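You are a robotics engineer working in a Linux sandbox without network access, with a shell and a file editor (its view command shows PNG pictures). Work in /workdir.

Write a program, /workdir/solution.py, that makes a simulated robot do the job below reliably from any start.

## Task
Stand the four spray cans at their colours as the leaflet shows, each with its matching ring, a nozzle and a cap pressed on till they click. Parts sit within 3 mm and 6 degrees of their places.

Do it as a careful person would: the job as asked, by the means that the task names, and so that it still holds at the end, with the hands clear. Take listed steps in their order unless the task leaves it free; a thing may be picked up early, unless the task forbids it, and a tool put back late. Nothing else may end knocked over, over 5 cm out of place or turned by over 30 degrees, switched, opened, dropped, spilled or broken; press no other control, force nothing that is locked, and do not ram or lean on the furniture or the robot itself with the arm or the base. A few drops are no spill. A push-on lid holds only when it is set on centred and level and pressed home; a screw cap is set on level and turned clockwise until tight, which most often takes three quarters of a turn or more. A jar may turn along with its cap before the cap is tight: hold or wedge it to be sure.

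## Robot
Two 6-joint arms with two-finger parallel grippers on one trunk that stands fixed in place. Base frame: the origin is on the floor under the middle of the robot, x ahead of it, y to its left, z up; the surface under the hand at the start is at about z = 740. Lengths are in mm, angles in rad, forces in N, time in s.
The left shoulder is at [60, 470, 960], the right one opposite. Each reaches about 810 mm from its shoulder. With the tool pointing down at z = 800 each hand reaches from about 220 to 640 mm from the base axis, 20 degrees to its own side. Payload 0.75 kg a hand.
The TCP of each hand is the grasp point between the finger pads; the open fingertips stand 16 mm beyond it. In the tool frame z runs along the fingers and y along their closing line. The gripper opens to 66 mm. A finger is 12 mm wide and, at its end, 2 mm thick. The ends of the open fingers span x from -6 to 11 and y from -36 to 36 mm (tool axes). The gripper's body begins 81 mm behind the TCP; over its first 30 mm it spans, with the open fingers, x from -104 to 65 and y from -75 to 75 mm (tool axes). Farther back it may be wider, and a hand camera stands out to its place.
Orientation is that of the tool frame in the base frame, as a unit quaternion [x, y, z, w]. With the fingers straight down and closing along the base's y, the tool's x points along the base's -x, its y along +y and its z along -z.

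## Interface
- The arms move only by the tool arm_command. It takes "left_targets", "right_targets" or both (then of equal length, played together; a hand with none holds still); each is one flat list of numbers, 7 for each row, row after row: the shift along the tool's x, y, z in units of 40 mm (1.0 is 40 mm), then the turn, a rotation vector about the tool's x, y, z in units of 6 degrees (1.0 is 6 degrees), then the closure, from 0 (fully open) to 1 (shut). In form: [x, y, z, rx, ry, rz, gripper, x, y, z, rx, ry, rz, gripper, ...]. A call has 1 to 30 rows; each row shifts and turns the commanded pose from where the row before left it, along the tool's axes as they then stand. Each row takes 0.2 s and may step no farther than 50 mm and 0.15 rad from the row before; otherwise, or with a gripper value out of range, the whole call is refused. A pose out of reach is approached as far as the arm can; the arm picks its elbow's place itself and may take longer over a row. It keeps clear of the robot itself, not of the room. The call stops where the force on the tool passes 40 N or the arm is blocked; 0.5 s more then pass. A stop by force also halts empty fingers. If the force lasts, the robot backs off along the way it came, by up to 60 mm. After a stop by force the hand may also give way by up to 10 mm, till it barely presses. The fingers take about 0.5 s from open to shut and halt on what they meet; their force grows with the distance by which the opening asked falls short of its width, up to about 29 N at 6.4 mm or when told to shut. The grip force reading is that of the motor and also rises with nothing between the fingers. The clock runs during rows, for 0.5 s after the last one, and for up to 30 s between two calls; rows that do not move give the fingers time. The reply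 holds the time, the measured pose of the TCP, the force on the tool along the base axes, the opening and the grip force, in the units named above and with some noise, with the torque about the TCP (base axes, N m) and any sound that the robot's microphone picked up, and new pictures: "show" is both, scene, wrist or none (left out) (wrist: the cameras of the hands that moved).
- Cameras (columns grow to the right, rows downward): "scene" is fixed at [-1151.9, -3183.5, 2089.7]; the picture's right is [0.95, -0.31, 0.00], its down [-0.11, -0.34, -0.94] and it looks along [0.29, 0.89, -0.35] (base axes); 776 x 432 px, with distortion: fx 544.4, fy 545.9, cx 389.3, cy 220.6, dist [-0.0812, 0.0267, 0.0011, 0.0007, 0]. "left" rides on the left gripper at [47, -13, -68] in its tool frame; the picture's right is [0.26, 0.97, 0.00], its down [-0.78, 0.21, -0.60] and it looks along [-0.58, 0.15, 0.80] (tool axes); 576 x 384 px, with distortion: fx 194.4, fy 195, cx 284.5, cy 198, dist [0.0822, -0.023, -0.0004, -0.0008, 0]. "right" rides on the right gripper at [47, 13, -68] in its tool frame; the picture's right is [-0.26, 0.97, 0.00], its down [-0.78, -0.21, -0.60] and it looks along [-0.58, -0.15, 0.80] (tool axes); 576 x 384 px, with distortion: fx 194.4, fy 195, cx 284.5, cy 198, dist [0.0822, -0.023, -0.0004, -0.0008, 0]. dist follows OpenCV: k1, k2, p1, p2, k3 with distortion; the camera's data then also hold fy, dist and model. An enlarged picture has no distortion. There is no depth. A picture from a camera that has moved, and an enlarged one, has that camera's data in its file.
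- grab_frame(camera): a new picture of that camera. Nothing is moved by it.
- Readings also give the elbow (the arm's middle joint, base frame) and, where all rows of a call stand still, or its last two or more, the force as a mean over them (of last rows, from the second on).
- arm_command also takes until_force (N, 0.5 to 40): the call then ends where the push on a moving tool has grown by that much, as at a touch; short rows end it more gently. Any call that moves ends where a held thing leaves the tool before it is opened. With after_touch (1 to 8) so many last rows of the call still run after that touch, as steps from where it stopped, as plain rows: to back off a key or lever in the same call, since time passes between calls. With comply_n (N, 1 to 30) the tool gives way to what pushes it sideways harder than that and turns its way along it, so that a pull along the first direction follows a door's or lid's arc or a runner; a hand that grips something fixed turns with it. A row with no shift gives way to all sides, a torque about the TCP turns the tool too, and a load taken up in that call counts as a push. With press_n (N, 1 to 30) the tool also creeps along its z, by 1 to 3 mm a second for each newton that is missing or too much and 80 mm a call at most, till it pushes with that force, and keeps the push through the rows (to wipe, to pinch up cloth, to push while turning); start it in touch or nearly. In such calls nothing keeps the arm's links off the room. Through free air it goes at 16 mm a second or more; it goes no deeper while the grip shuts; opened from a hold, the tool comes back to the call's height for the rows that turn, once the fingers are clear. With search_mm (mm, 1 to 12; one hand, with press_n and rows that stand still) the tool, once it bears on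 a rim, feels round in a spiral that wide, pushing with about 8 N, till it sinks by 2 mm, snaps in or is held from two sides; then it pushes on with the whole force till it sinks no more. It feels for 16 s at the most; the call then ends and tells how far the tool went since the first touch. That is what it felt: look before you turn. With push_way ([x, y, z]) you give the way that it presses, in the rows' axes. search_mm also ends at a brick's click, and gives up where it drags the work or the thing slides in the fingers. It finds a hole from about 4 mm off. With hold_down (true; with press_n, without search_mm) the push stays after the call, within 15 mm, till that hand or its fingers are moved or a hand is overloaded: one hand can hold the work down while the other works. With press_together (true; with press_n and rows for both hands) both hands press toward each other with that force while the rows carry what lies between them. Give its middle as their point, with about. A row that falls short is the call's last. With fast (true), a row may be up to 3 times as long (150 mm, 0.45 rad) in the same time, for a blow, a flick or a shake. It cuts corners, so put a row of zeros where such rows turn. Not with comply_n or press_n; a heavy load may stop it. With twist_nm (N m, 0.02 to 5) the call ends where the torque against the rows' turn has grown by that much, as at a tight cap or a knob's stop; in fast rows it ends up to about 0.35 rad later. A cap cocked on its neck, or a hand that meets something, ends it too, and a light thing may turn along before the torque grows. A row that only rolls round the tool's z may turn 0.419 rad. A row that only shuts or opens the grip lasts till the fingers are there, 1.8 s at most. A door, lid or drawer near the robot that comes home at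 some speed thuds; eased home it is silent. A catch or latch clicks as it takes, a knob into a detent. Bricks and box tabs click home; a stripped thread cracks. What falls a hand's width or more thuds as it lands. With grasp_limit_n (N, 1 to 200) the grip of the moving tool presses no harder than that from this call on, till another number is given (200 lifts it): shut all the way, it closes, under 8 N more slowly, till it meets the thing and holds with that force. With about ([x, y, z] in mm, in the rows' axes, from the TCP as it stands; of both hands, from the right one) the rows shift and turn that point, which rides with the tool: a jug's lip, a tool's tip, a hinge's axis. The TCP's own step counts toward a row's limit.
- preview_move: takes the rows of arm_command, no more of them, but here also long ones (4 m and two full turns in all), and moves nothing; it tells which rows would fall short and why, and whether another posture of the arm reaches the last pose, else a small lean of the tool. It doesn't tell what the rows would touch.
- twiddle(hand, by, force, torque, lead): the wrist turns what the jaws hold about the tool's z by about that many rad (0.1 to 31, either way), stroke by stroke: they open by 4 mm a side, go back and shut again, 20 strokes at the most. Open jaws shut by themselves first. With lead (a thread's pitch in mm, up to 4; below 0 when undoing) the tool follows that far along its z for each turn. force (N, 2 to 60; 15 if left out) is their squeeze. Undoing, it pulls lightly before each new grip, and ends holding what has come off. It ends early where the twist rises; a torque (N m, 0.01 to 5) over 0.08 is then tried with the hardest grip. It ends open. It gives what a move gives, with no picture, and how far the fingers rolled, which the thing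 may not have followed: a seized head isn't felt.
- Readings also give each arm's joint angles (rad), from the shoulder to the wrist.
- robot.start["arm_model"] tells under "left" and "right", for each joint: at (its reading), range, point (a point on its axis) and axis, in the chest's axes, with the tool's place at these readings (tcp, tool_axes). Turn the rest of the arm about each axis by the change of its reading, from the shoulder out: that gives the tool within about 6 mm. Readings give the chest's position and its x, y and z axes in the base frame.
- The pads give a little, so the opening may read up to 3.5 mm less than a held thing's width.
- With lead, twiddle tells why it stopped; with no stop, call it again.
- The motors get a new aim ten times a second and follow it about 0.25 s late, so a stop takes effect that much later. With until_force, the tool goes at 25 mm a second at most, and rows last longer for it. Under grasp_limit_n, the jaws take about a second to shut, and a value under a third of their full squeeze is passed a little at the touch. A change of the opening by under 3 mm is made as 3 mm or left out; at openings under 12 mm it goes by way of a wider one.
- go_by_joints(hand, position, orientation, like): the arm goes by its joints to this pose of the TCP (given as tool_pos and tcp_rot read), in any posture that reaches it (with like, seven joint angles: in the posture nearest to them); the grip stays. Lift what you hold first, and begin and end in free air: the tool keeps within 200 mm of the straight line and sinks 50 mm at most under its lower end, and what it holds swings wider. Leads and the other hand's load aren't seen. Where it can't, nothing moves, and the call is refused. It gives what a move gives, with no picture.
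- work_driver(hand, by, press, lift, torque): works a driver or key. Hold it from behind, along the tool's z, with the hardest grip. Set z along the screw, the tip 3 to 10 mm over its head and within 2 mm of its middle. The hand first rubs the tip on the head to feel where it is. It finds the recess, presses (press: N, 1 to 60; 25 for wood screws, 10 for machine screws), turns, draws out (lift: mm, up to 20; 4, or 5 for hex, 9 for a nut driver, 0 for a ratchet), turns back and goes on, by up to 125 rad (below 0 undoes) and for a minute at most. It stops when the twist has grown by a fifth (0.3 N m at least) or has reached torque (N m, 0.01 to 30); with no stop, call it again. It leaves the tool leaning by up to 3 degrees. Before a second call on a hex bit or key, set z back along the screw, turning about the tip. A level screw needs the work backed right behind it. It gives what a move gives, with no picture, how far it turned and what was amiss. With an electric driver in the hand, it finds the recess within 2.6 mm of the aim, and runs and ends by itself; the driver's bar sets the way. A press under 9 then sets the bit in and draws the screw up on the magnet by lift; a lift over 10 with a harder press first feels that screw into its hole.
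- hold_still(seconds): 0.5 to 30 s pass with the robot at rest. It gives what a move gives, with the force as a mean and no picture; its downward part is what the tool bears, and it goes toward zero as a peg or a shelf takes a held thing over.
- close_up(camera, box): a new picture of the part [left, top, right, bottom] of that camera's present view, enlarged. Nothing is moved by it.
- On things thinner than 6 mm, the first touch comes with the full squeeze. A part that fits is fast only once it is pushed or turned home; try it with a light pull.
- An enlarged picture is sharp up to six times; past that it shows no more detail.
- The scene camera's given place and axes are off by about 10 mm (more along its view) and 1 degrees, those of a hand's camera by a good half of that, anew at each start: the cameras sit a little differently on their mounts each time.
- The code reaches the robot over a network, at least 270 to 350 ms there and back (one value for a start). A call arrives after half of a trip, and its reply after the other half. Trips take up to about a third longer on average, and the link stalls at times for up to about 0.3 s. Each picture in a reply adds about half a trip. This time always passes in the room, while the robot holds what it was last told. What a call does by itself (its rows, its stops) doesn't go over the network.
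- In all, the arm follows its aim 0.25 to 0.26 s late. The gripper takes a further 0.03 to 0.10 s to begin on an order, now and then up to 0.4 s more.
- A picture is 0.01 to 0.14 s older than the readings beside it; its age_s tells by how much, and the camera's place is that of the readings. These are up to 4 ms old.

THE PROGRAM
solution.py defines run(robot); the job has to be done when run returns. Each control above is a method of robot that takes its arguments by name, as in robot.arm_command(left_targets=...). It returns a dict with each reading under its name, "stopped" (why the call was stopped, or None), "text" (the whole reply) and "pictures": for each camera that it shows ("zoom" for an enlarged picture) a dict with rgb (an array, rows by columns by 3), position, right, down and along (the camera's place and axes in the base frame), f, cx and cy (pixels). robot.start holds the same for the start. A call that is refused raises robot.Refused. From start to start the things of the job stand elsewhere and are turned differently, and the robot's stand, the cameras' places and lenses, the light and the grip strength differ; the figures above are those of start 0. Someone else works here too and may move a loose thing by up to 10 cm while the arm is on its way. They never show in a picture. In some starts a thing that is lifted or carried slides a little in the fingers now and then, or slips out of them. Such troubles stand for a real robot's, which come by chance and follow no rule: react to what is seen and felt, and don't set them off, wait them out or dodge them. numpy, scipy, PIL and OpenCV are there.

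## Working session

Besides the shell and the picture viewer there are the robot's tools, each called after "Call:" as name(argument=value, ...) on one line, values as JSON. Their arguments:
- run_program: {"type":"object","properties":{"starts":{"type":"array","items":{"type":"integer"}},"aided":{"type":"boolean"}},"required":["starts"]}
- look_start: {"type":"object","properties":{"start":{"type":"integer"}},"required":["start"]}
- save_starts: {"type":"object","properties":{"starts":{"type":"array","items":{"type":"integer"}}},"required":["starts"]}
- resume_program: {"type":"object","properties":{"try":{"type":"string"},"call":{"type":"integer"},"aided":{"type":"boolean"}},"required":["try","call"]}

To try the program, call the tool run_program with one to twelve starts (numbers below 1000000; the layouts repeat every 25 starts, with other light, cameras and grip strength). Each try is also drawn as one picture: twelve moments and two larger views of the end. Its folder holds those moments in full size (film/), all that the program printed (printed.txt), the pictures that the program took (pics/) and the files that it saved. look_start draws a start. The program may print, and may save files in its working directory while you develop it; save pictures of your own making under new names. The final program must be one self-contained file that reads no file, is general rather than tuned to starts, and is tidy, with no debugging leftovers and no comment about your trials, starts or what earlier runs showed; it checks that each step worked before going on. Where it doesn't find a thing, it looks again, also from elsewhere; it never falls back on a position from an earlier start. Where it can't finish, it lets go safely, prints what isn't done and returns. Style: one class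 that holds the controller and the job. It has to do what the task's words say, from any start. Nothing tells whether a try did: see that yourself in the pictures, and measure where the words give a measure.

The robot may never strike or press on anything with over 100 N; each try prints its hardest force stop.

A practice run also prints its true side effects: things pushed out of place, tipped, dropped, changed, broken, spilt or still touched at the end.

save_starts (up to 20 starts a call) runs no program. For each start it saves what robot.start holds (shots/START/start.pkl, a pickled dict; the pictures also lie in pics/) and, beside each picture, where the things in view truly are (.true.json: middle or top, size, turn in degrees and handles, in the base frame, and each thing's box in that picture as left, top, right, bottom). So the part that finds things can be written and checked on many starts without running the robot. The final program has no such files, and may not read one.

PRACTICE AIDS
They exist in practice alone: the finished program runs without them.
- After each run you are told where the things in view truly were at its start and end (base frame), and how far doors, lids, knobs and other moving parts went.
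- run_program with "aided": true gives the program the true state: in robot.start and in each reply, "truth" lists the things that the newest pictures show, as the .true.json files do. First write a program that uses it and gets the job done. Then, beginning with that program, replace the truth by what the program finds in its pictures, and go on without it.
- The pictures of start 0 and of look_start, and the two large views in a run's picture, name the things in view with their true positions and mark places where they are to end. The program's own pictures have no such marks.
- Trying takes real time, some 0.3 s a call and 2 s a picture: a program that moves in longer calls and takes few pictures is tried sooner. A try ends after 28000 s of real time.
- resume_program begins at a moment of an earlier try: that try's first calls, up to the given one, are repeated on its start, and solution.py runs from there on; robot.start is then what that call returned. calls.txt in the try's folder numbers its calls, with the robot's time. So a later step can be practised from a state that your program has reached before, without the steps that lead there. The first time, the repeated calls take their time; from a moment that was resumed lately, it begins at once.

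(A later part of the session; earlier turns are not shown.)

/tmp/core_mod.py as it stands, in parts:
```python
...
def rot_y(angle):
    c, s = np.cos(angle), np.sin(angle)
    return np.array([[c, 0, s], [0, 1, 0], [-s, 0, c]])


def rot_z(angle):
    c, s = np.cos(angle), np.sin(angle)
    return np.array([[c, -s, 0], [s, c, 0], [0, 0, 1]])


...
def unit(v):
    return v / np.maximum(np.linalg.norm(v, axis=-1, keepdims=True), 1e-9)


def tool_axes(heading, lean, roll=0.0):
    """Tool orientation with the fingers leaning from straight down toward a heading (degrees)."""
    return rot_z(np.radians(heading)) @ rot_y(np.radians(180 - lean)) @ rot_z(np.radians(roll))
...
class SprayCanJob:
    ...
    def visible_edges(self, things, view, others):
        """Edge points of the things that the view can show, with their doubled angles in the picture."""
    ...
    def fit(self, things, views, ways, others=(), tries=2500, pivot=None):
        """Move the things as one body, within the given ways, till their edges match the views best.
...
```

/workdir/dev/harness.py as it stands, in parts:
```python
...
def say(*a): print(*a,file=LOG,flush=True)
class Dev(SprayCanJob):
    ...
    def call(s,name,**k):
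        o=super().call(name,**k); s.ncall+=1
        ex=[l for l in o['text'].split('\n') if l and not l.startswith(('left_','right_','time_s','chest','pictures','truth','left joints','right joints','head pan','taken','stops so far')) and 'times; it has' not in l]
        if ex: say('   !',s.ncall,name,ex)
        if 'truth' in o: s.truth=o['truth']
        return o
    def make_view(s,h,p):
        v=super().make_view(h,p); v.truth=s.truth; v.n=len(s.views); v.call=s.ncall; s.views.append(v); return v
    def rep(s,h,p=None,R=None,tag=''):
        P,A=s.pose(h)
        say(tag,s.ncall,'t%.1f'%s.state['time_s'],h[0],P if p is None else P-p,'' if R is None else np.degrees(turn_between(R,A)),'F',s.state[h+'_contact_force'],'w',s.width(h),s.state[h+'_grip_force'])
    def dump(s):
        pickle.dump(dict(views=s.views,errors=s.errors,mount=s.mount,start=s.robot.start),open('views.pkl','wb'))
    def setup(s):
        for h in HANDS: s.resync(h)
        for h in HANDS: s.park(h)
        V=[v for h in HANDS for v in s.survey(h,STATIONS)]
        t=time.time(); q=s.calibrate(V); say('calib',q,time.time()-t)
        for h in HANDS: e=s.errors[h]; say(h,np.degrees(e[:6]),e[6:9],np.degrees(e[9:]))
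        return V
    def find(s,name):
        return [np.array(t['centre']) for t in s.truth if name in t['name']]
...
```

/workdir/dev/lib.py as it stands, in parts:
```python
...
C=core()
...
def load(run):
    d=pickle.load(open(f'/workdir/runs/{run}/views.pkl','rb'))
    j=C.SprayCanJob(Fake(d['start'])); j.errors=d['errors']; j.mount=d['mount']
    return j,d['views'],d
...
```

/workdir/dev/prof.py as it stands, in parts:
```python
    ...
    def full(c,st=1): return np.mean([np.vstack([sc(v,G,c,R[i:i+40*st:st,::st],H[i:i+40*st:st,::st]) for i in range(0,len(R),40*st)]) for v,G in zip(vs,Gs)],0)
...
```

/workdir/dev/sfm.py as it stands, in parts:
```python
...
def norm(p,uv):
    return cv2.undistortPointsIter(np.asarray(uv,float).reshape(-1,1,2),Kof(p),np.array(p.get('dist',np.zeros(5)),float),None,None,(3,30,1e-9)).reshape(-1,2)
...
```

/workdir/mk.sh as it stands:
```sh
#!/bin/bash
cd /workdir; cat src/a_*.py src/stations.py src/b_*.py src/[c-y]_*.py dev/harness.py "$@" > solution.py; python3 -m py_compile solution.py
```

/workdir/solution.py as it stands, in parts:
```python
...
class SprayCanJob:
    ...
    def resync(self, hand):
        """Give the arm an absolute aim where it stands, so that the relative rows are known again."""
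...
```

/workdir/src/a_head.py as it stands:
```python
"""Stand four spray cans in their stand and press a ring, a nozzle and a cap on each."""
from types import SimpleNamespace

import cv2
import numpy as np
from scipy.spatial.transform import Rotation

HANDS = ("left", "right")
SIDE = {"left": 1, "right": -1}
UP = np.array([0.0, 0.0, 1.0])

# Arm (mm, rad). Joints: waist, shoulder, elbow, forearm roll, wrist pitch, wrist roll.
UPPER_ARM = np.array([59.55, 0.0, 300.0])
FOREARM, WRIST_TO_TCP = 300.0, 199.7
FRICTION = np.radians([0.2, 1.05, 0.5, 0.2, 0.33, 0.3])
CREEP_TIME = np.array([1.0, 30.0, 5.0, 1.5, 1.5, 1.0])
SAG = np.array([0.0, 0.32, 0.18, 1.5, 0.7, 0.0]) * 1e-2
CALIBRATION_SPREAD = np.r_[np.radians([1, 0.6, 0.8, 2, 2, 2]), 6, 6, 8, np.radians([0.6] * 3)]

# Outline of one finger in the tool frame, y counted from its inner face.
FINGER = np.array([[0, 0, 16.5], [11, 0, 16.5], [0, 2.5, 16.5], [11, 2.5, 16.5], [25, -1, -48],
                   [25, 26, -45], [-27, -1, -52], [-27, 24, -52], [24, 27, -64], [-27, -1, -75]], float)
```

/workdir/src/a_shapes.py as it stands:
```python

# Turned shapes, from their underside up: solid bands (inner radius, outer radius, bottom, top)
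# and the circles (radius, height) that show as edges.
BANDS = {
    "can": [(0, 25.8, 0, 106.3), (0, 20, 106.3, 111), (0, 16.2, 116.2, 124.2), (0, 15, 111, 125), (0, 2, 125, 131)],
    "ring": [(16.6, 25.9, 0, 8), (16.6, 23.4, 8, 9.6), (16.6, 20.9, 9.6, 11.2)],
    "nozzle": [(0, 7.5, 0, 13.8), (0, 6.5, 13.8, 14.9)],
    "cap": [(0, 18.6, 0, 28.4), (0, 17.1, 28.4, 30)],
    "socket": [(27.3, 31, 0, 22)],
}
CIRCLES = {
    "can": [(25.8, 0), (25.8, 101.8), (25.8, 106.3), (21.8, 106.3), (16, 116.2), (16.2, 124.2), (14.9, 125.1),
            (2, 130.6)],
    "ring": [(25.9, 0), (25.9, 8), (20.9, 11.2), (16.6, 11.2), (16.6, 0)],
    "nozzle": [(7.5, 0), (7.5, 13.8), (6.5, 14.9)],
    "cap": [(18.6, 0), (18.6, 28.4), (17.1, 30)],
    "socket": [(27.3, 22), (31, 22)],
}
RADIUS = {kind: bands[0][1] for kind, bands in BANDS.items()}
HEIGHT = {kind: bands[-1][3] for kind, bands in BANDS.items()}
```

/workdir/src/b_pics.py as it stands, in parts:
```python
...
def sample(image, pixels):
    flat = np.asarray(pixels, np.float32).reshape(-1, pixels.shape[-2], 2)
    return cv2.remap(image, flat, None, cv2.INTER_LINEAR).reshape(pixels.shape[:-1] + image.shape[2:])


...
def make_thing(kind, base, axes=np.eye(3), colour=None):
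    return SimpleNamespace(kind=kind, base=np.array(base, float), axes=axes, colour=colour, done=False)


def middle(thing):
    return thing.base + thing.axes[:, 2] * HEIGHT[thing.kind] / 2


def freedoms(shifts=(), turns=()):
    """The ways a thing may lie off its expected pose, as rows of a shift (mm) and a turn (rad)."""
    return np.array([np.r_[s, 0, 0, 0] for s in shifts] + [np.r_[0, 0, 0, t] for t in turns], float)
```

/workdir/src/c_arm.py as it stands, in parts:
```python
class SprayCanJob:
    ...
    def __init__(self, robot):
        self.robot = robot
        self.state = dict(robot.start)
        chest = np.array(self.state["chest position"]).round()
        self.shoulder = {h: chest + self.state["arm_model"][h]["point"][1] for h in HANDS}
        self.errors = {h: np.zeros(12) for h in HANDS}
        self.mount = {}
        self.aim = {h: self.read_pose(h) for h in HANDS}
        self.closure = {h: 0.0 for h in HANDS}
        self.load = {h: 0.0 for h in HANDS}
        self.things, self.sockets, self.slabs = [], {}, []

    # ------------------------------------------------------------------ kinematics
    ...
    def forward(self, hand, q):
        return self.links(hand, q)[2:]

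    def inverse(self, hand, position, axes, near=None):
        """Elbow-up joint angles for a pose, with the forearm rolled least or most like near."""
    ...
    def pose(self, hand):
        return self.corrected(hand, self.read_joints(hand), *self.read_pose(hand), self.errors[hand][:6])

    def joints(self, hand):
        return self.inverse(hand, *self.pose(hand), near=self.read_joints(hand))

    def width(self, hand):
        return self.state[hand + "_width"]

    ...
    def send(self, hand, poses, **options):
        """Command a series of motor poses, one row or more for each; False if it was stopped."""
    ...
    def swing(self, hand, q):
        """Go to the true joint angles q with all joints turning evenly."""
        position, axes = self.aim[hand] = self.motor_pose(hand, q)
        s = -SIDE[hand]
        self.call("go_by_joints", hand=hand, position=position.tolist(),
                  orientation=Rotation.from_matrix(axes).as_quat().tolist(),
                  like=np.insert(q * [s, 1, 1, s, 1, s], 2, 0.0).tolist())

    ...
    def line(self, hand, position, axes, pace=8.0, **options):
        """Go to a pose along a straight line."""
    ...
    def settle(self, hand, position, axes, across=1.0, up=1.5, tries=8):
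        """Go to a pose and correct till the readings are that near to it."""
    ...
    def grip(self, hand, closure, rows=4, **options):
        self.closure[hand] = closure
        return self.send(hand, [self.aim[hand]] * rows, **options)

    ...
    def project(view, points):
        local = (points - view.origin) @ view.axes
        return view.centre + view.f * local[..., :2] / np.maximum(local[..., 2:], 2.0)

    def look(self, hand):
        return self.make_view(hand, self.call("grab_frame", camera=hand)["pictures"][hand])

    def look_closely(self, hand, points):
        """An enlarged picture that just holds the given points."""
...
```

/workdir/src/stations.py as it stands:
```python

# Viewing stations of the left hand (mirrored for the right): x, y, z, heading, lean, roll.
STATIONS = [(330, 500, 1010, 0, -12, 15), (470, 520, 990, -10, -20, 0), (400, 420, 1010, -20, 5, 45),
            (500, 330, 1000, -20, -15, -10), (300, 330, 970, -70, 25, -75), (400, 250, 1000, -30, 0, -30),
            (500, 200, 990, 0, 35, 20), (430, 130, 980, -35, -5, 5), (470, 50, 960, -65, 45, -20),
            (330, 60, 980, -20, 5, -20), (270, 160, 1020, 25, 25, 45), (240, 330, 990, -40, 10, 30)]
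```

```bash
cd /workdir; cat >> src/a_shapes.py <<'E'
COLOURS = ("red", "yellow", "green", "blue")
WOOD = np.array([205.0, 180.0, 135.0])
TABLE_TOP, BOARD_THICKNESS, PLATE_THICKNESS = 740.0, 8.0, 10.0
SOCKET_PITCH, TAG_TO_SOCKET, CAN_BAND_HEIGHT = 80.0, 44.0, 42.0

# The map of the table seen from above: its cell size and the x and y of its cells.
CELL = 2.0
MAP = np.dstack(np.meshgrid(np.arange(190, 790, CELL), np.arange(-660, 700, CELL), indexing="ij"))

# Per kind: the point of the pads (tool frame) that goes on the part's axis, how high above its
# underside, and how far the hand stands above that while it looks.
GRIP = {"can": ((4, 0, 0), 80, 78), "ring": ((7, 0, 12.5), 6.5, 26), "nozzle": ((7, 0, 12.5), 9, 26),
        "cap": ((5, 0, 7), 20, 36)}
# How high each part's underside ends above the underside of the socket or can that takes it.
SEAT = {"can": 0.0, "ring": 106.3, "nozzle": 125.5, "cap": 117.5}
E
cat >> src/b_pics.py <<'E'
def ramp(value, low, high):
    return np.clip((value - low) / (high - low), 0, 1)


def tints(rgb, wood):
    """How much each pixel has of each colour that matters, from 0 to 1, judged against the board's wood."""
    r, g, b = np.moveaxis(rgb * (WOOD / wood), -1, 0)
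    top = np.maximum(np.maximum(r, g), b)
    scale = np.maximum(top, 70)
    return {"red": ramp((r - np.maximum(g, b)) / scale, 0.25, 0.42),
            "yellow": ramp((np.minimum(r, g) - b) / scale, 0.36, 0.48),
            "green": ramp((g - np.maximum(r, b)) / scale, 0.1, 0.25),
            "blue": ramp((b - np.maximum(r, g)) / scale, 0.14, 0.26),
            "white": ramp(b, 155, 195), "dark": ramp(top, 95, 70),
            "wood": ramp((r - b) / scale, 0.12, 0.2)}


def spots(mask, patch, surround, count):
    """The places on the map where the mask best fills one range of radii and leaves another empty."""
    radius = np.hypot(*np.mgrid[-30:31, -30:31]) * CELL
    inside, outside = ((low <= radius) & (radius <= high) for low, high in (patch, surround))
    match = cv2.filter2D(mask.astype(np.float32), -1, inside / inside.sum() - outside / outside.sum())
    found = []
    while len(found) < count and match.max() > 0.2:
        found.append(MAP[np.unravel_index(match.argmax(), match.shape)])
        match[np.linalg.norm(MAP - found[-1], axis=2) < 1.5 * patch[1] + 5] = 0
    return found


def blobs(mask):
    """The map points of each connected patch of the mask, largest first."""
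    _, labels, stats, _ = cv2.connectedComponentsWithStats((mask > 0.5).astype(np.uint8))
    order = np.argsort(-stats[1:, cv2.CC_STAT_AREA])[:12] + 1
    return [MAP[labels == label] for label in order]


def make_slab(centre, heading, size):
    return SimpleNamespace(centre=np.array(centre, float), axes=rot_z(heading), half=np.array(size) / 2)


def slab_distance(slab, points):
    beyond = np.abs((points - slab.centre) @ slab.axes) - slab.half
    return np.linalg.norm(np.maximum(beyond, 0), axis=-1) + np.minimum(beyond.max(-1), 0)


def thing_distance(thing, points):
    local = (points - thing.base) @ thing.axes
    radius, height = np.hypot(local[..., 0], local[..., 1]), local[..., 2]
    return np.min([np.hypot(np.maximum(radius - outer, 0), np.maximum(np.abs(height - top / 2) - top / 2, 0))
                   for _, outer, _, top in BANDS[thing.kind][::2]], axis=0)


E
cat > src/e_find.py <<'E'

    # ------------------------------------------------------------------ finding things

    def top_view(self, views):
        """The colours of the table from above, just over the board, as most views see them."""
        points = np.dstack([MAP, np.full(MAP.shape[:2], TABLE_TOP + 14)])
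        layers = []
        for view in views:
            pixels = self.project(view, points)
            usable = (sample(view.free, pixels) > 0) & (np.linalg.norm(points - view.origin, axis=2) < 520)
            layers.append(np.where(usable[..., None], sample(view.rgb, pixels), np.float32(np.inf)))
        layers = np.sort(layers, axis=0)
        count = np.isfinite(layers[..., :1]).sum(0)
        rgb = (np.take_along_axis(layers, np.maximum(count - 1, 0)[None] // 2, 0)
               + np.take_along_axis(layers, np.minimum(count // 2, len(views) - 1)[None], 0))[0] / 2
        seen = count[..., 0] >= 2
        rgb[~seen] = 0
        if self.wood is None:
            central = rgb[seen & (np.abs(MAP - [440, 0]) < [120, 300]).all(2)]
            self.wood = np.median(central[central[:, 0] > np.median(central[:, 0])], axis=0)
        return {name: mask * seen for name, mask in tints(rgb, self.wood).items()}

    def nearest_views(self, views, point, count=7):
        showing = [v for v in views if sample(v.free, self.project(v, point[None]))[0]]
        return sorted(showing, key=lambda v: np.linalg.norm(v.origin - point))[:count]

    def level_at(self, point):
        """The height of the table or the board at a place."""
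        on_board = slab_distance(self.slabs["board"], np.r_[point[:2], self.slabs["board"].centre[2]]) <= 0
        return self.table + BOARD_THICKNESS * on_board

    def find_stand(self, masks, views):
        """Find the four tags, the sockets beside them and the board under them."""
        tags = {}
        for colour in COLOURS:
            shapes = [(np.abs(np.sqrt(12 * np.linalg.eigvalsh(np.cov(b.T))) - [20, 66]).sum(), b.mean(0))
                      for b in blobs(masks[colour]) if len(b) > 100]
            if not shapes:
                return False
            tags[colour] = min(shapes, key=lambda shape: shape[0])[1]
        centre = np.mean(list(tags.values()), axis=0)
        along = np.linalg.svd(list(tags.values()) - centre)[2][0]
        order = sorted(COLOURS, key=lambda colour: tags[colour] @ along)
        options = []
        for side in (1, -1):
            row = centre + side * TAG_TO_SOCKET * np.array([-along[1], along[0]])
            level = TABLE_TOP + BOARD_THICKNESS + PLATE_THICKNESS
            sockets = [make_thing("socket", np.r_[row + (i - 1.5) * SOCKET_PITCH * along, level], colour=colour)
                       for i, colour in enumerate(order)]
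            match = self.fit(sockets, self.nearest_views(views, np.r_[row, level], 10),
                             freedoms(np.diag([6, 6, 7]), [UP * 0.03]))
            options.append((match, side, sockets))
        match, side, sockets = max(options, key=lambda option: option[0])
        if match < 0.2:
            return False
        self.sockets = {socket.colour: socket for socket in sockets}
        self.to_tags = -side * np.array([-along[1], along[0], 0])
        self.table = sockets[0].base[2] - PLATE_THICKNESS - BOARD_THICKNESS
        corners = cv2.boxPoints(cv2.minAreaRect(blobs(masks["wood"])[0].astype(np.float32)))
        sides = np.diff(corners[:3], axis=0)
        self.slabs["board"] = make_slab(np.r_[corners.mean(0), self.table], np.arctan2(*sides[0, ::-1]),
                                        np.r_[np.linalg.norm(sides, axis=1), 2 * BOARD_THICKNESS])
        self.slabs["table"] = make_slab([500, 0, self.table - 100], 0, [2000, 2000, 200])
        self.slabs["leaflet"] = make_slab([corners[:, 0].max() + 130, corners[:, 1].mean(), 870], 0, [200, 500, 270])
        self.slabs["plate"] = make_slab(np.mean([s.base for s in sockets], axis=0) + 12 * self.to_tags - 10 * UP,
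                                        np.arctan2(*along[::-1]), [330, 96, 20])
        return True

    def recognise(self, kind, colour, place, views):
        """The best fit of a part of that kind, standing or lying, at a place on the map, and its match."""
        level = self.level_at(place)
        views = self.nearest_views(views, np.r_[place, level + 10])
        thing = make_thing(kind, np.r_[place, level], colour=colour)
        spread = 4 + RADIUS[kind] / 3
        options = [(self.fit([thing], views, freedoms(np.diag([spread, spread, 4]))), thing)]
        if options[0][0] < 0.4 and kind == "cap":
            thing = make_thing(kind, np.r_[place, level], colour=colour)
            ways = freedoms(np.diag([spread, spread, 7]), np.diag([0.35, 0.35, 0])[:2])
            options.append((self.fit([thing], views, ways, tries=8000) - 0.05, thing))
        if max(option[0] for option in options) < 0.3 and kind != "ring":
            back = CAN_BAND_HEIGHT if kind == "can" else HEIGHT[kind] / 2
            pivot = np.r_[place, level + RADIUS[kind]]
            for heading in np.radians(np.arange(0, 360, 30)):
                axes = rot_z(heading) @ rot_y(np.pi / 2)
                thing = make_thing(kind, pivot - back * axes[:, 2], axes, colour)
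                ways = freedoms(np.diag([spread, spread, 4]), [UP * 0.3])
                options.append((self.fit([thing], views[:5], ways, pivot=pivot) - 0.03, thing))
        return max(options, key=lambda option: option[0])

    def find_parts(self, kind, colour, count, masks, views):
        """Add up to so many loose parts of a kind to the known things."""
        mask = masks[colour or {"nozzle": "white", "cap": "dark"}[kind]].copy()
        cells = np.dstack([MAP, np.full(MAP.shape[:2], self.table + 12)])
        mask[(slab_distance(self.slabs["plate"], cells) < 3) | (slab_distance(self.slabs["leaflet"], cells) < 0)] = 0
        for thing in self.things:
            mask[thing_distance(thing, cells) < 3] = 0
        patch, surround = {"can": ((0, 18), (45, 55)), "ring": ((18, 25), (0, 12)), "nozzle": ((0, 6), (14, 20)),
                           "cap": ((0, 16), (32, 40))}[kind]
        for place in spots(mask, patch, surround, count + 4):
            match, thing = self.recognise(kind, colour, place, views)
            self.note("found?", kind, colour, place, match, thing.base, thing.axes[:, 2])
            if match > 0.22 and all(thing_distance(other, middle(thing)) > 4 for other in self.things):
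                self.things.append(thing)
                count -= 1
                if count == 0:
                    break

    def missing(self):
        """Kind, colour and number of the parts whose places are not known."""
        wanted = [(kind, colour, 1) for kind in ("ring", "can") for colour in COLOURS]
        wanted += [("nozzle", None, 4), ("cap", None, 4)]
        counts = [(kind, colour, n - sum(t.kind == kind and t.colour == colour for t in self.things))
                  for kind, colour, n in wanted]
        return [entry for entry in counts if entry[2] > 0]

    def find_missing(self, views):
        masks = self.top_view(views)
        if self.sockets or self.find_stand(masks, views):
            for kind, colour, count in self.missing():
                self.find_parts(kind, colour, count, masks, views)
E
cat > src/f_plan.py <<'E'

    # ------------------------------------------------------------------ planning

    def hand_points(self, hand, width):
        """Points on the hand in the tool frame, fingers first, and how many belong to the fingers."""
        fingers = [[x, side * (width / 2 + y), 16 - 64 * t] for t in np.linspace(0, 1, 6) for side in (1, -1)
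                   for x in np.linspace(-27 * t, 11 + 14 * t, 2 + int(2.5 * t)) for y in (0, 2.5 + 23 * t)]
        camera = -13 * SIDE[hand]
        blocks = [((40, 68), (camera - 15, camera + 15), (-60, -95)), ((-30, 30), (-75, 75), (-75, -111)),
                  ((-104, -30), (-30, 30), (-85, -145)), ((-35, 60), (-40, 40), (-111, -200))]
        body = []
        for block in blocks:
            lines = [np.linspace(a, b, int(abs(b - a) / 20) + 2) for a, b in block]
            grid = np.stack(np.meshgrid(*lines), -1).reshape(-1, 3)
            body.append(grid[sum(np.isin(grid[:, i], block[i]) for i in range(3)) > 0])
        return np.vstack([fingers] + body), len(fingers)

    def gaps(self, points, skip=()):
        """The distance of each point from the things, and from the flat furniture."""
        centre = points.reshape(-1, 3).mean(0)
        spread = np.linalg.norm(points - centre, axis=-1).max() + 100
        near = [t for t in self.things + list(self.sockets.values())
                if all(t is not s for s in skip) and np.linalg.norm(middle(t) - centre) < spread]
        to_things = np.min([thing_distance(t, points) for t in near] + [np.full(points.shape[:-1], 99.0)], axis=0)
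        return to_things, np.min([slab_distance(slab, points) for slab in self.slabs.values()], axis=0)

    @staticmethod
    def opening(kind):
        return min(66.0, 2 * RADIUS[kind] + 17)

    @staticmethod
    def grasp_pose(thing, heading, lean):
        pad, height, _ = GRIP[thing.kind]
        axes = thing.axes @ tool_axes(heading, lean)
        return thing.base + height * thing.axes[:, 2] - axes @ pad, axes

    def grasp_cost(self, hand, thing, heading, lean, skip):
        """How awkward it is to hold the thing so where it is; infinite where the hand cannot."""
        position, axes = self.grasp_pose(thing, heading, lean)
        raised = position + GRIP[thing.kind][2] * UP
        reach = max(self.reach(hand, position, axes), self.reach(hand, raised, axes))
        if not 230 < reach < 588 or axes[2, 2] > -0.15:
            return np.inf
        high = self.inverse(hand, raised, axes)
        low = self.inverse(hand, position, axes, high)
        q = np.array([low, high])
        bend = np.min(q[:, 4] * np.sign(low[4]))
        if bend < 0.25 or abs(low[3] - high[3]) > 0.5 or (q < JOINT_LOW).any() or (q > JOINT_HIGH).any():
            return np.inf
        points, fingers = self.hand_shapes[hand, thing.kind]
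        points = position + points @ axes.T
        to_things, to_slabs = self.gaps(points, skip)
        to_slabs[:fingers] += 14
        gap = min(to_things.min(), to_slabs.min() - 6, thing_distance(thing, points[fingers:]).min())
        if gap < 3:
            return np.inf
        return (max(reach - 530, 0) / 25) ** 2 + (max(18 - gap, 0) / 6) ** 2 + (max(0.5 - bend, 0) / 0.2) ** 2 \
            + 0.3 * abs(low[3]) + 0.1 * abs(low[5]) + 2 * abs(axes[2, 1])

    def best_grasps(self, hand, thing, skip):
        """For each lean the lowest cost of holding the thing where it is, and the heading for that."""
        return {lean: min((self.grasp_cost(hand, thing, heading, lean, skip), heading) for heading in range(0, 360, 10))
                for lean in LEANS}

    def plan_move(self, thing, goal, skip):
        """The cheapest way for one hand to carry the thing to the goal's pose, or None."""
        plans = []
        for hand in HANDS:
            picks, places = self.best_grasps(hand, thing, skip), self.best_grasps(hand, goal, skip)
            plans += [SimpleNamespace(cost=picks[lean][0] + places[lean][0] + (lean / 40) ** 2, hand=hand, lean=lean,
                                      pick=picks[lean][1], place=places[lean][1], goal=goal) for lean in LEANS]
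        plan = min(plans, key=lambda p: p.cost)
        return plan if np.isfinite(plan.cost) else None

    def free_places(self, thing):
        """Roomy places on the board where both hands can get at a part."""
        places = []
        for x in range(260, 520, 20):
            for y in range(-200, 201, 20):
                point = np.array([x, y, self.table + BOARD_THICKNESS])
                rim = point + (RADIUS[thing.kind] + 8) * np.array([[1, 0, 0], [-1, 0, 0], [0, 1, 0], [0, -1, 0]])
                room = min(self.gaps(point[None] + 5 * UP, [thing])[0][0], slab_distance(self.slabs["plate"], point))
                room -= RADIUS[thing.kind]
                if room > 12 and slab_distance(self.slabs["board"], rim - UP).max() < 0:
                    far = max(np.linalg.norm(point - self.shoulder[hand]) for hand in HANDS)
                    places.append((far / 50 + (max(45 - room, 0) / 12) ** 2, point))
        chosen = []
        for _, point in sorted(places, key=lambda place: place[0]):
            if len(chosen) < 8 and all(np.linalg.norm(point - other) > 35 for other in chosen):
                chosen.append(point)
        return chosen

    def plan(self, thing, goal):
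        """The next move of a part: right to its goal, or to a place from where that is easier."""
        direct = self.plan_move(thing, goal, [thing])
        options = [(direct.cost, direct)] if direct else []
        if not direct or direct.cost > 7:
            for point in self.free_places(thing):
                stop = make_thing(thing.kind, point)
                first = self.plan_move(thing, stop, [thing])
                second = first and self.plan_move(stop, goal, [thing])
                if second:
                    options.append((4 + max(first.cost, second.cost) + 0.2 * first.cost, first))
        return min(options, key=lambda option: option[0])[1] if options else None

    def travel(self, hand, position, axes):
        """Go to a pose: straight up till the way is clear, across and straight down."""
        points = self.hand_points(hand, max(self.width(hand), 66 * (1 - self.closure[hand])))[0]
        held = self.held[hand]
        if held:
            points = np.vstack([points, held.grip[0] + hull_points(held.kind) @ held.grip[1].T])
        ends = [self.pose(hand), (position, axes)]
        start, goal = self.joints(hand), self.inverse(hand, position, axes)
        loose_cans = any(t.kind == "can" and not t.done and t is not held for t in self.things)
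        lowest = min(end[0][2] for end in ends)
        for height in np.arange(lowest, 1080, 15):
            vias = [self.within_reach(hand, np.r_[p[:2], max(p[2], height)], a) for p, a in ends]
            poses = [self.forward(hand, q) for q in np.linspace(*vias, 14)]
            swept = np.array([p + points @ a.T for p, a in poses])
            far = np.linalg.norm(ends[0][0][:2] - position[:2]) > 40
            if loose_cans and not held and far and swept[..., 2].min() < self.table + 155:
                continue
            to_things, to_slabs = self.gaps(swept, [held])
            if min(to_things.min(), to_slabs.min()) > 18:
                break
        route = [start]
        for q in vias + [goal]:
            if np.abs(q - route[-1]).max() > 0.02:
                route.append(q)
        for q in route[1:]:
            self.swing(hand, q)

    def within_reach(self, hand, position, axes):
        """Joint angles for a pose, drawn in toward the shoulder if the arm would be all but straight."""
        inward = unit((self.shoulder[hand] - position + axes[:, 2] * WRIST_TO_TCP) * [1, 1, 0])
        return self.inverse(hand, position + inward * max(self.reach(hand, position, axes) - 592, 0), axes)
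E
cat >> src/b_pics.py <<'E'
def hull_points(kind):
    """Points round a part, in its own frame."""
    angle = np.linspace(0, 2 * np.pi, 12, endpoint=False)
    return np.vstack([np.c_[outer * np.cos(angle), outer * np.sin(angle), np.full(12, z)]
                      for _, outer, bottom, top in BANDS[kind] for z in (bottom, top)])


E
cat >> src/a_head.py <<'E'
JOINT_LOW, JOINT_HIGH = np.array([-2.0, -1.6, 0.1, -2.0, -1.6, -2.8]), np.array([2.0, 1.12, 2.9, 2.0, 2.05, 2.8])
LEANS = (5, 15, 25, 32, 38, 44, 50, 56, 62, 70)
E
python3 - <<'E'
s=open('/workdir/src/c_arm.py').read()
s=s.replace('''        self.things, self.sockets, self.slabs = [], {}, []
''','''        self.held = {h: None for h in HANDS}
        self.hand_shapes = {(h, kind): self.hand_points(h, self.opening(kind)) for h in HANDS for kind in GRIP}
        self.things, self.sockets, self.slabs = [], {}, {}
        self.wood = self.table = self.to_tags = None

    def note(self, *words):
        pass
''')
open('/workdir/src/c_arm.py','w').write(s)
E
cat > dev/t5.py <<'E'
from lib import *
import time
j,V,d=load('010_start0'); V=V[:24]; j.note=print
t=time.time(); j.find_missing(V); print(time.time()-t,j.missing(),j.table,j.wood,j.slabs)
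for th in j.things:
    s=j.sockets[th.colour or 'red']
    g=C.make_thing(th.kind,s.base+C.UP*C.SEAT[th.kind]); t=time.time(); p=j.plan(th,g)
    print(th.kind,th.colour,p and (round(p.cost,1),p.hand,p.lean,p.pick,p.place,p.goal.base),round(time.time()-t,1))
E
cd dev; python3 t5.py
```

```text
found? ring red [450. -92.] 0.5400829911231995 [450.25 -91.8  745.18] [0. 0. 1.]
found? ring yellow [448.  74.] 0.4112256169319153 [446.92  73.45 745.59] [0. 0. 1.]
found? ring green [ 438. -178.] 0.5043936967849731 [ 439.79 -178.33  745.11] [0. 0. 1.]
found? ring blue [464.  -6.] 0.5511175394058228 [465.56  -6.73 745.5 ] [0. 0. 1.]
found? can red [430. 154.] 0.4906158447265625 [428.4  152.63 744.77] [0. 0. 1.]
found? can yellow [530. 388.] 0.4238590598106384 [532.8  388.86 737.57] [0. 0. 1.]
found? can green [572. 182.] 0.37105515599250793 [563.26 178.47 744.71] [0. 0. 1.]
found? can blue [452. 258.] 0.4990016520023346 [447.92 260.86 745.16] [0. 0. 1.]
found? nozzle None [374. -82.] 0.6748111844062805 [372.3  -83.   746.53] [0. 0. 1.]
found? nozzle None [ 374. -144.] 0.6318499445915222 [ 373.52 -142.76  745.96] [0. 0. 1.]
found? nozzle None [398.  16.] 0.6313110589981079 [396.82  17.39 746.01] [0. 0. 1.]
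found? nozzle None [372. -24.] 0.6163008213043213 [371.46 -23.12 746.38] [0. 0. 1.]
found? cap None [ 508. -272.] 0.7165845036506653 [ 507.98 -274.24  744.62] [0. 0. 1.]
found? cap None [ 544. -378.] 0.6907718777656555 [ 541.92 -379.85  744.5 ] [0. 0. 1.]
found? cap None [ 512. -456.] 0.5204238891601562 [ 508.86 -462.44  737.04] [0. 0. 1.]
found? cap None [ 650. -300.] 0.5613123774528503 [ 643.99 -302.55  741.66] [0. 0. 1.]
7.78402853012085 [] 736.4609321872684 [217. 191. 145.] {'board': namespace(centre=array([481.74, -53.13, 736.46]), axes=array([[ 0.02,  1.  ,  0.  ],
       [-1.  ,  0.02,  0.  ],
       [ 0.  ,  0.  ,  1.  ]]), half=array([393.29, 161.36,   8.  ], dtype=float32)), 'table': namespace(centre=array([500.  ,   0.  , 636.46]), axes=array([[ 1., -0.,  0.],
       [ 0.,  1.,  0.],
       [ 0.,  0.,  1.]]), half=array([1000., 1000.,  100.])), 'leaflet': namespace(centre=array([781.14, -53.13, 870.  ]), axes=array([[ 1., -0.,  0.],
       [ 0.,  1.,  0.],
       [ 0.,  0.,  1.]]), half=array([100., 250., 135.])), 'plate': namespace(centre=array([552.11, -49.45, 744.46]), axes=array([[-0.02, -1.  ,  0.  ],
       [ 1.  , -0.02,  0.  ],
       [ 0.  ,  0.  ,  1.  ]]), half=array([165.,  48.,  10.]))}
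ring red (np.float64(4.3), 'left', 38, 300, 320, array([561.98,  70.79, 860.76])) 0.3
ring yellow (np.float64(4.1), 'right', 44, 30, 40, array([563.4 ,  -9.19, 860.76])) 0.3
ring green (np.float64(2.9), 'right', 32, 150, 40, array([564.82, -89.18, 860.76])) 0.3
ring blue (np.float64(1.9), 'right', 25, 50, 30, array([ 566.24, -169.17,  860.76])) 0.3
can red (np.float64(1.7), 'left', 38, 60, 340, array([561.98,  70.79, 754.46])) 0.3
can yellow (np.float64(3.3), 'left', 62, 350, 340, array([563.4 ,  -9.19, 754.46])) 0.3
can green (np.float64(0.5), 'left', 25, 330, 310, array([360.  ,  60.  , 744.46])) 4.8
can blue (np.float64(0.0), 'left', 5, 330, 310, array([360.  ,  60.  , 744.46])) 5.8
nozzle None (np.float64(1.7), 'left', 38, 270, 320, array([561.98,  70.79, 879.96])) 0.4
nozzle None (np.float64(3.5), 'left', 38, 300, 320, array([561.98,  70.79, 879.96])) 0.3
nozzle None (np.float64(2.0), 'left', 38, 340, 320, array([561.98,  70.79, 879.96])) 0.4
nozzle None (np.float64(1.9), 'left', 38, 0, 320, array([561.98,  70.79, 879.96])) 0.4
cap None (np.float64(1.1), 'right', 25, 350, 60, array([360.  ,  80.  , 744.46])) 5.3
cap None (np.float64(1.1), 'right', 25, 50, 60, array([360.  ,  80.  , 744.46])) 5.0
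cap None (np.float64(1.1), 'right', 25, 270, 60, array([360.  ,  80.  , 744.46])) 5.0
cap None (np.float64(3.5), 'right', 44, 350, 20, array([360.  ,  80.  , 744.46])) 4.4
```

```bash
cd /workdir; cat > src/g_handle.py <<'E'

    # ------------------------------------------------------------------ handling

    def others(self, *things):
        return [t for t in self.things if all(t is not thing for thing in things)]

    @staticmethod
    def frame_points(thing):
        """Points that a close picture of the thing has to hold: all of it, or the top of a standing can."""
        points = hull_points(thing.kind)
        if thing.kind == "can" and thing.axes[2, 2] > 0.8:
            points = points[points[:, 2] > 90]
        points = thing.base + points @ thing.axes.T
        return np.vstack([points + 6 * step for step in np.vstack([np.eye(3), -np.eye(3)])])

    def locate(self, hand, thing):
        """Measure a part at rest in a close picture; False if it is not where it was."""
        self.call("hold_still", seconds=0.5)
        view = self.look_closely(hand, self.frame_points(thing))
        seen = make_thing(thing.kind, thing.base, thing.axes)
        level = thing.axes[2, 2] > 0.9999
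        lying = abs(thing.axes[2, 2]) < 0.5
        turns = [] if level else [UP * 0.12] if lying else np.diag([0.12, 0.12, 0])[:2]
        match = self.fit([seen], [view], freedoms(np.diag([8, 8, 5]), turns), self.others(thing))
        self.note("locate", thing.kind, match, seen.base - thing.base, seen.axes[:, 2], view=view, things=[seen])
        if match < 0.3:
            return False
        thing.base, thing.axes = seen.base, seen.axes
        return True

    def carry_along(self, hand, position, axes):
        """Put the held part where the tool's pose has it."""
        thing = self.held[hand]
        thing.base, thing.axes = position + axes @ thing.grip[0], axes @ thing.grip[1]

    def measure_held(self, hand, view):
        """Measure how the part sits between the fingers."""
        thing = self.held[hand]
        self.carry_along(hand, view.tcp, view.tool)
        seen = make_thing(thing.kind, thing.base, thing.axes)
        x, y, z = view.tool.T
        match = self.fit([seen], [view], freedoms([5 * x, 2 * y, 5 * z], [0.1 * y]),
                         pivot=view.tcp + view.tool @ GRIP[thing.kind][0])
        self.note("held", thing.kind, match, (seen.base - thing.base) @ view.tool, seen.axes[:, 2], view=view, things=[seen])
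        if match > 0.25:
            thing.grip = (seen.base - view.tcp) @ view.tool, view.tool.T @ seen.axes
            self.carry_along(hand, view.tcp, view.tool)
        return match > 0.25

    def pick(self, thing, plan):
        hand, rise = plan.hand, GRIP[thing.kind][2] * UP
        self.grip(hand, 1 - self.opening(thing.kind) / 66, rows=1)
        position, axes = self.grasp_pose(thing, plan.pick, plan.lean)
        self.travel(hand, position + rise, axes)
        if not self.locate(hand, thing):
            return False
        position, axes = self.grasp_pose(thing, plan.pick, plan.lean)
        self.line(hand, position + 0.7 * rise, axes)
        self.line(hand, position + 4 * UP, axes)
        self.settle(hand, position, axes, across=1.2, up=1.0)
        self.note("at part", self.pose(hand)[0] - position)
        self.grip(hand, 1.0, rows=5)
        position, axes = self.pose(hand)
        self.note("gripped", self.width(hand))
        offset = (thing.base - position) @ axes
        offset[1] -= (middle(thing) - position) @ axes[:, 1]
        thing.grip = offset, axes.T @ thing.axes
        self.held[hand], self.load[hand] = thing, 0.2 * (thing.kind == "can")
        self.line(hand, position + 25 * UP, axes)
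        return abs(self.width(hand) - 2 * RADIUS[thing.kind] + 1.5) < 4

    def placing_pose(self, hand, goal, heading):
        """The tool's pose that has the held part upright at the goal, with the fingers toward a heading."""
        offset, held_axes = self.held[hand].grip
        axis = held_axes[:, 2]
        axes = tool_axes(heading, np.degrees(np.arctan2(-axis[0], -axis[2])))
        return goal.base - axes @ offset, axes

    def release(self, hand):
        thing = self.held[hand]
        self.carry_along(hand, *self.pose(hand))
        self.grip(hand, 1 - self.opening(thing.kind) / 66, rows=4)
        self.held[hand], self.load[hand] = None, 0.0
        position, axes = self.pose(hand)
        self.line(hand, position + GRIP[thing.kind][2] * UP, axes)
E
python3 - <<'E'
s=open('/workdir/dev/harness.py').read()
s=s.replace("        for h in HANDS: s.resync(h)\n","")
s=s.replace("    def rep(s,","""    def note(s,*a,view=None,things=()):
        say('[%d t%.0f]'%(s.ncall,s.state['time_s']),*[round(float(x),2) if isinstance(x,(float,np.floating)) else x for x in a],'' if view is None else 'v%d'%view.n)
        if view is not None:
            im=np.ascontiguousarray(view.rgb[...,::-1])
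            for t in things:
                for u in s.project(view,s.visible_edges([t],view,s.others(t) if 0 else [])[0]): cv2.circle(im,tuple(np.round(u*16).astype(int)),12,(0,255,0),-1,cv2.LINE_AA,4)
            cv2.imwrite('fit_%03d_%s.jpg'%(view.n,a[0].split()[0]),im)
    def tell(s,name):
        for t in s.truth:
            if name in t['name']: say('   truth',t['name'],t['centre'],'tilt',t.get('tilt'),'yaw',t.get('yaw'))
    def rep(s,""")
s=s.replace("        pickle.dump(","        for v in s.views: v.__dict__.pop('edges',None)\n        pickle.dump(")
s=s.replace("v.truth=s.truth;","v.truth=s.truth; v.things=[SimpleNamespace(**t.__dict__) for t in s.things];")
s=s.replace("        return V\n","        s.find_missing(V); say('missing',s.missing())\n        return V\n")
open('/workdir/dev/harness.py','w').write(s)
E
cat > dev/e2.py <<'E'
def experiment(j):
    V=j.setup()
    colour='green'; can=None; sock=j.sockets[colour]
    for kind in ('can','ring','nozzle','cap'):
        th=min([t for t in j.things if t.kind==kind and t.colour in(colour,None)],key=lambda t:np.linalg.norm(t.base-sock.base))
        under=can or sock
        for leg in range(3):
            goal=make_thing(kind,under.base+UP*SEAT[kind])
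            p=j.plan(th,goal); h=p.hand; say('PLAN',kind,p.cost,h,p.lean,p.pick,p.place,p.goal.base)
            for o in HANDS:
                if o!=h and j.pose(o)[0][2]<1020: j.travel(o,np.array([290.0, SIDE[o] * 480, 1040]), tool_axes(0, 5))
            final=p.goal is goal
            if final and kind=='can':
                R=tool_axes(p.place,p.lean); j.travel(h,sock.base+UP*60,R); j.locate(h,sock); goal.base=sock.base.copy()
            if not j.pick(th,p): say('pick failed'); return
            P,R=j.placing_pose(h,p.goal,p.place)
            hov={'can':35,'ring':32,'nozzle':16,'cap':36}[kind] if final else 15
            j.travel(h,P+hov*UP,R); j.line(h,P+hov*UP,R); j.call('hold_still',seconds=.5); j.carry_along(h,*j.pose(h))
            j.look(h)
            pts=j.frame_points(th)
            if final and can: pts=np.vstack([pts,j.frame_points(can)])
            v=j.look_closely(h,pts); j.measure_held(h,v); j.tell(kind)
            if final and can:
                b=can.base.copy(); m=j.fit([can],[v],freedoms(np.diag([5,5,4])),[th]); j.note('target',m,can.base-b,view=v,things=[can,th]); goal.base=can.base+UP*SEAT[kind]
            P,R=j.placing_pose(h,p.goal,p.place)
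            eng={'can':22,'ring':19,'nozzle':5.5,'cap':23}[kind] if final else 0
            j.settle(h,P+(eng+3)*UP,R,.6,1.5); j.rep(h,P,R,'hover')
            for d in np.arange(eng,-14 if final else -2,-2.):
                ok=j.line(h,P+d*UP,R); j.rep(h,P,R,' d%.0f'%d)
                if not ok or j.state[h+'_contact_force'][2]>(28 if kind!='can' else 12): break
            j.look(h); j.tell(kind)
            j.line(h,*j.pose(h)); j.release(h); th.axes=np.eye(3)
            if final: th.base=goal.base.copy(); th.done=True
            j.locate(h,th); j.tell(kind); say('rel',th.base-under.base)
            if final: break
        if kind=='can': can=th
    h='right';P,R=np.array([540,-60,960.]),tool_axes(35,40); j.travel(h,P,R)
    for st in (.1,.3,1,3,10):
        for i in range(6):
            A=j.aim[h]; j.send(h,[(A[0]+R[:,1]*st*(-1)**i,A[1])]*12); j.rep(h,P,R,'step %s'%st)
E
./mk.sh dev/e2.py
```

```text
(no output)
```

Call:
run_program(starts=[0], aided=true)

```text
start 0: the program ran to its end; ended at 604 s after 329 calls; force stops 0; side effects: none; picture: runs/011_start0/film.png
truly, at the start (base frame, mm): can stand middle [550.0, -52.0, 764.0], turned -89.0 degrees; red spray can middle [425.0, 151.0, 813.0], turned 81.0 degrees; yellow spray can middle [531.0, 386.0, 805.0], turned 2.0 degrees; green spray can middle [559.0, 176.0, 813.0], turned 90.0 degrees; blue spray can middle [445.0, 259.0, 813.0], turned -10.0 degrees; red colour ring middle [445.0, -95.0, 754.0], turned -89.0 degrees; white nozzle middle [393.0, 15.0, 755.0], turned -21.0 degrees; black safety cap middle [503.0, -277.0, 763.0], turned 88.0 degrees; yellow colour ring middle [443.0, 71.0, 754.0], turned -89.0 degrees; white nozzle middle [367.0, -25.0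, 755.0], turned -89.0 degrees; black safety cap middle [503.0, -465.0, 755.0], turned 21.0 degrees; green colour ring middle [434.0, -181.0, 754.0], turned 12.0 degrees; white nozzle middle [368.0, -85.0, 755.0], turned -89.0 degrees; black safety cap middle [636.0, -305.0, 763.0], turned -48.0 degrees; blue colour ring middle [461.0, -10.0, 754.0], turned 95.0 degrees; white nozzle middle [369.0, -145.0, 755.0], turned -89.0 degrees
truly, at the end (base frame, mm): can stand middle [550.0, -52.0, 764.0], turned -89.0 degrees; red spray can middle [425.0, 151.0, 813.0], turned 81.0 degrees; yellow spray can middle [531.0, 386.0, 805.0], turned 2.0 degrees; green spray can middle [561.0, -91.0, 823.0], turned 50.0 degrees; blue spray can middle [445.0, 259.0, 813.0], turned -10.0 degrees; red colour ring middle [445.0, -95.0, 754.0], turned -89.0 degrees; black safety cap middle [561.0, -92.0, 892.0], turned -160.0 degrees; yellow colour ring middle [443.0, 71.0, 754.0], turned -89.0 degrees; white nozzle middle [367.0, -25.0, 755.0], turned -89.0 degrees; black safety cap middle [503.0, -465.0, 755.0], turned 21.0 degrees; green colour ring middle [561.0, -92.0, 871.0], turned -97.0 degrees; black safety cap middle [636.0, -305.0, 763.0], turned -48.0 degrees; blue colour ring middle [461.0, -9.0, 754.0], turned 95.0 degrees; black safety cap middle [536.0, -382.0, 763.0], turned 48.0 degrees; custom can board middle [480.0, -53.0, 744.0], turned -89.0 degrees; custom can leaflet middle [760.0, -24.0, 873.0], turned -90.0 degrees
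```

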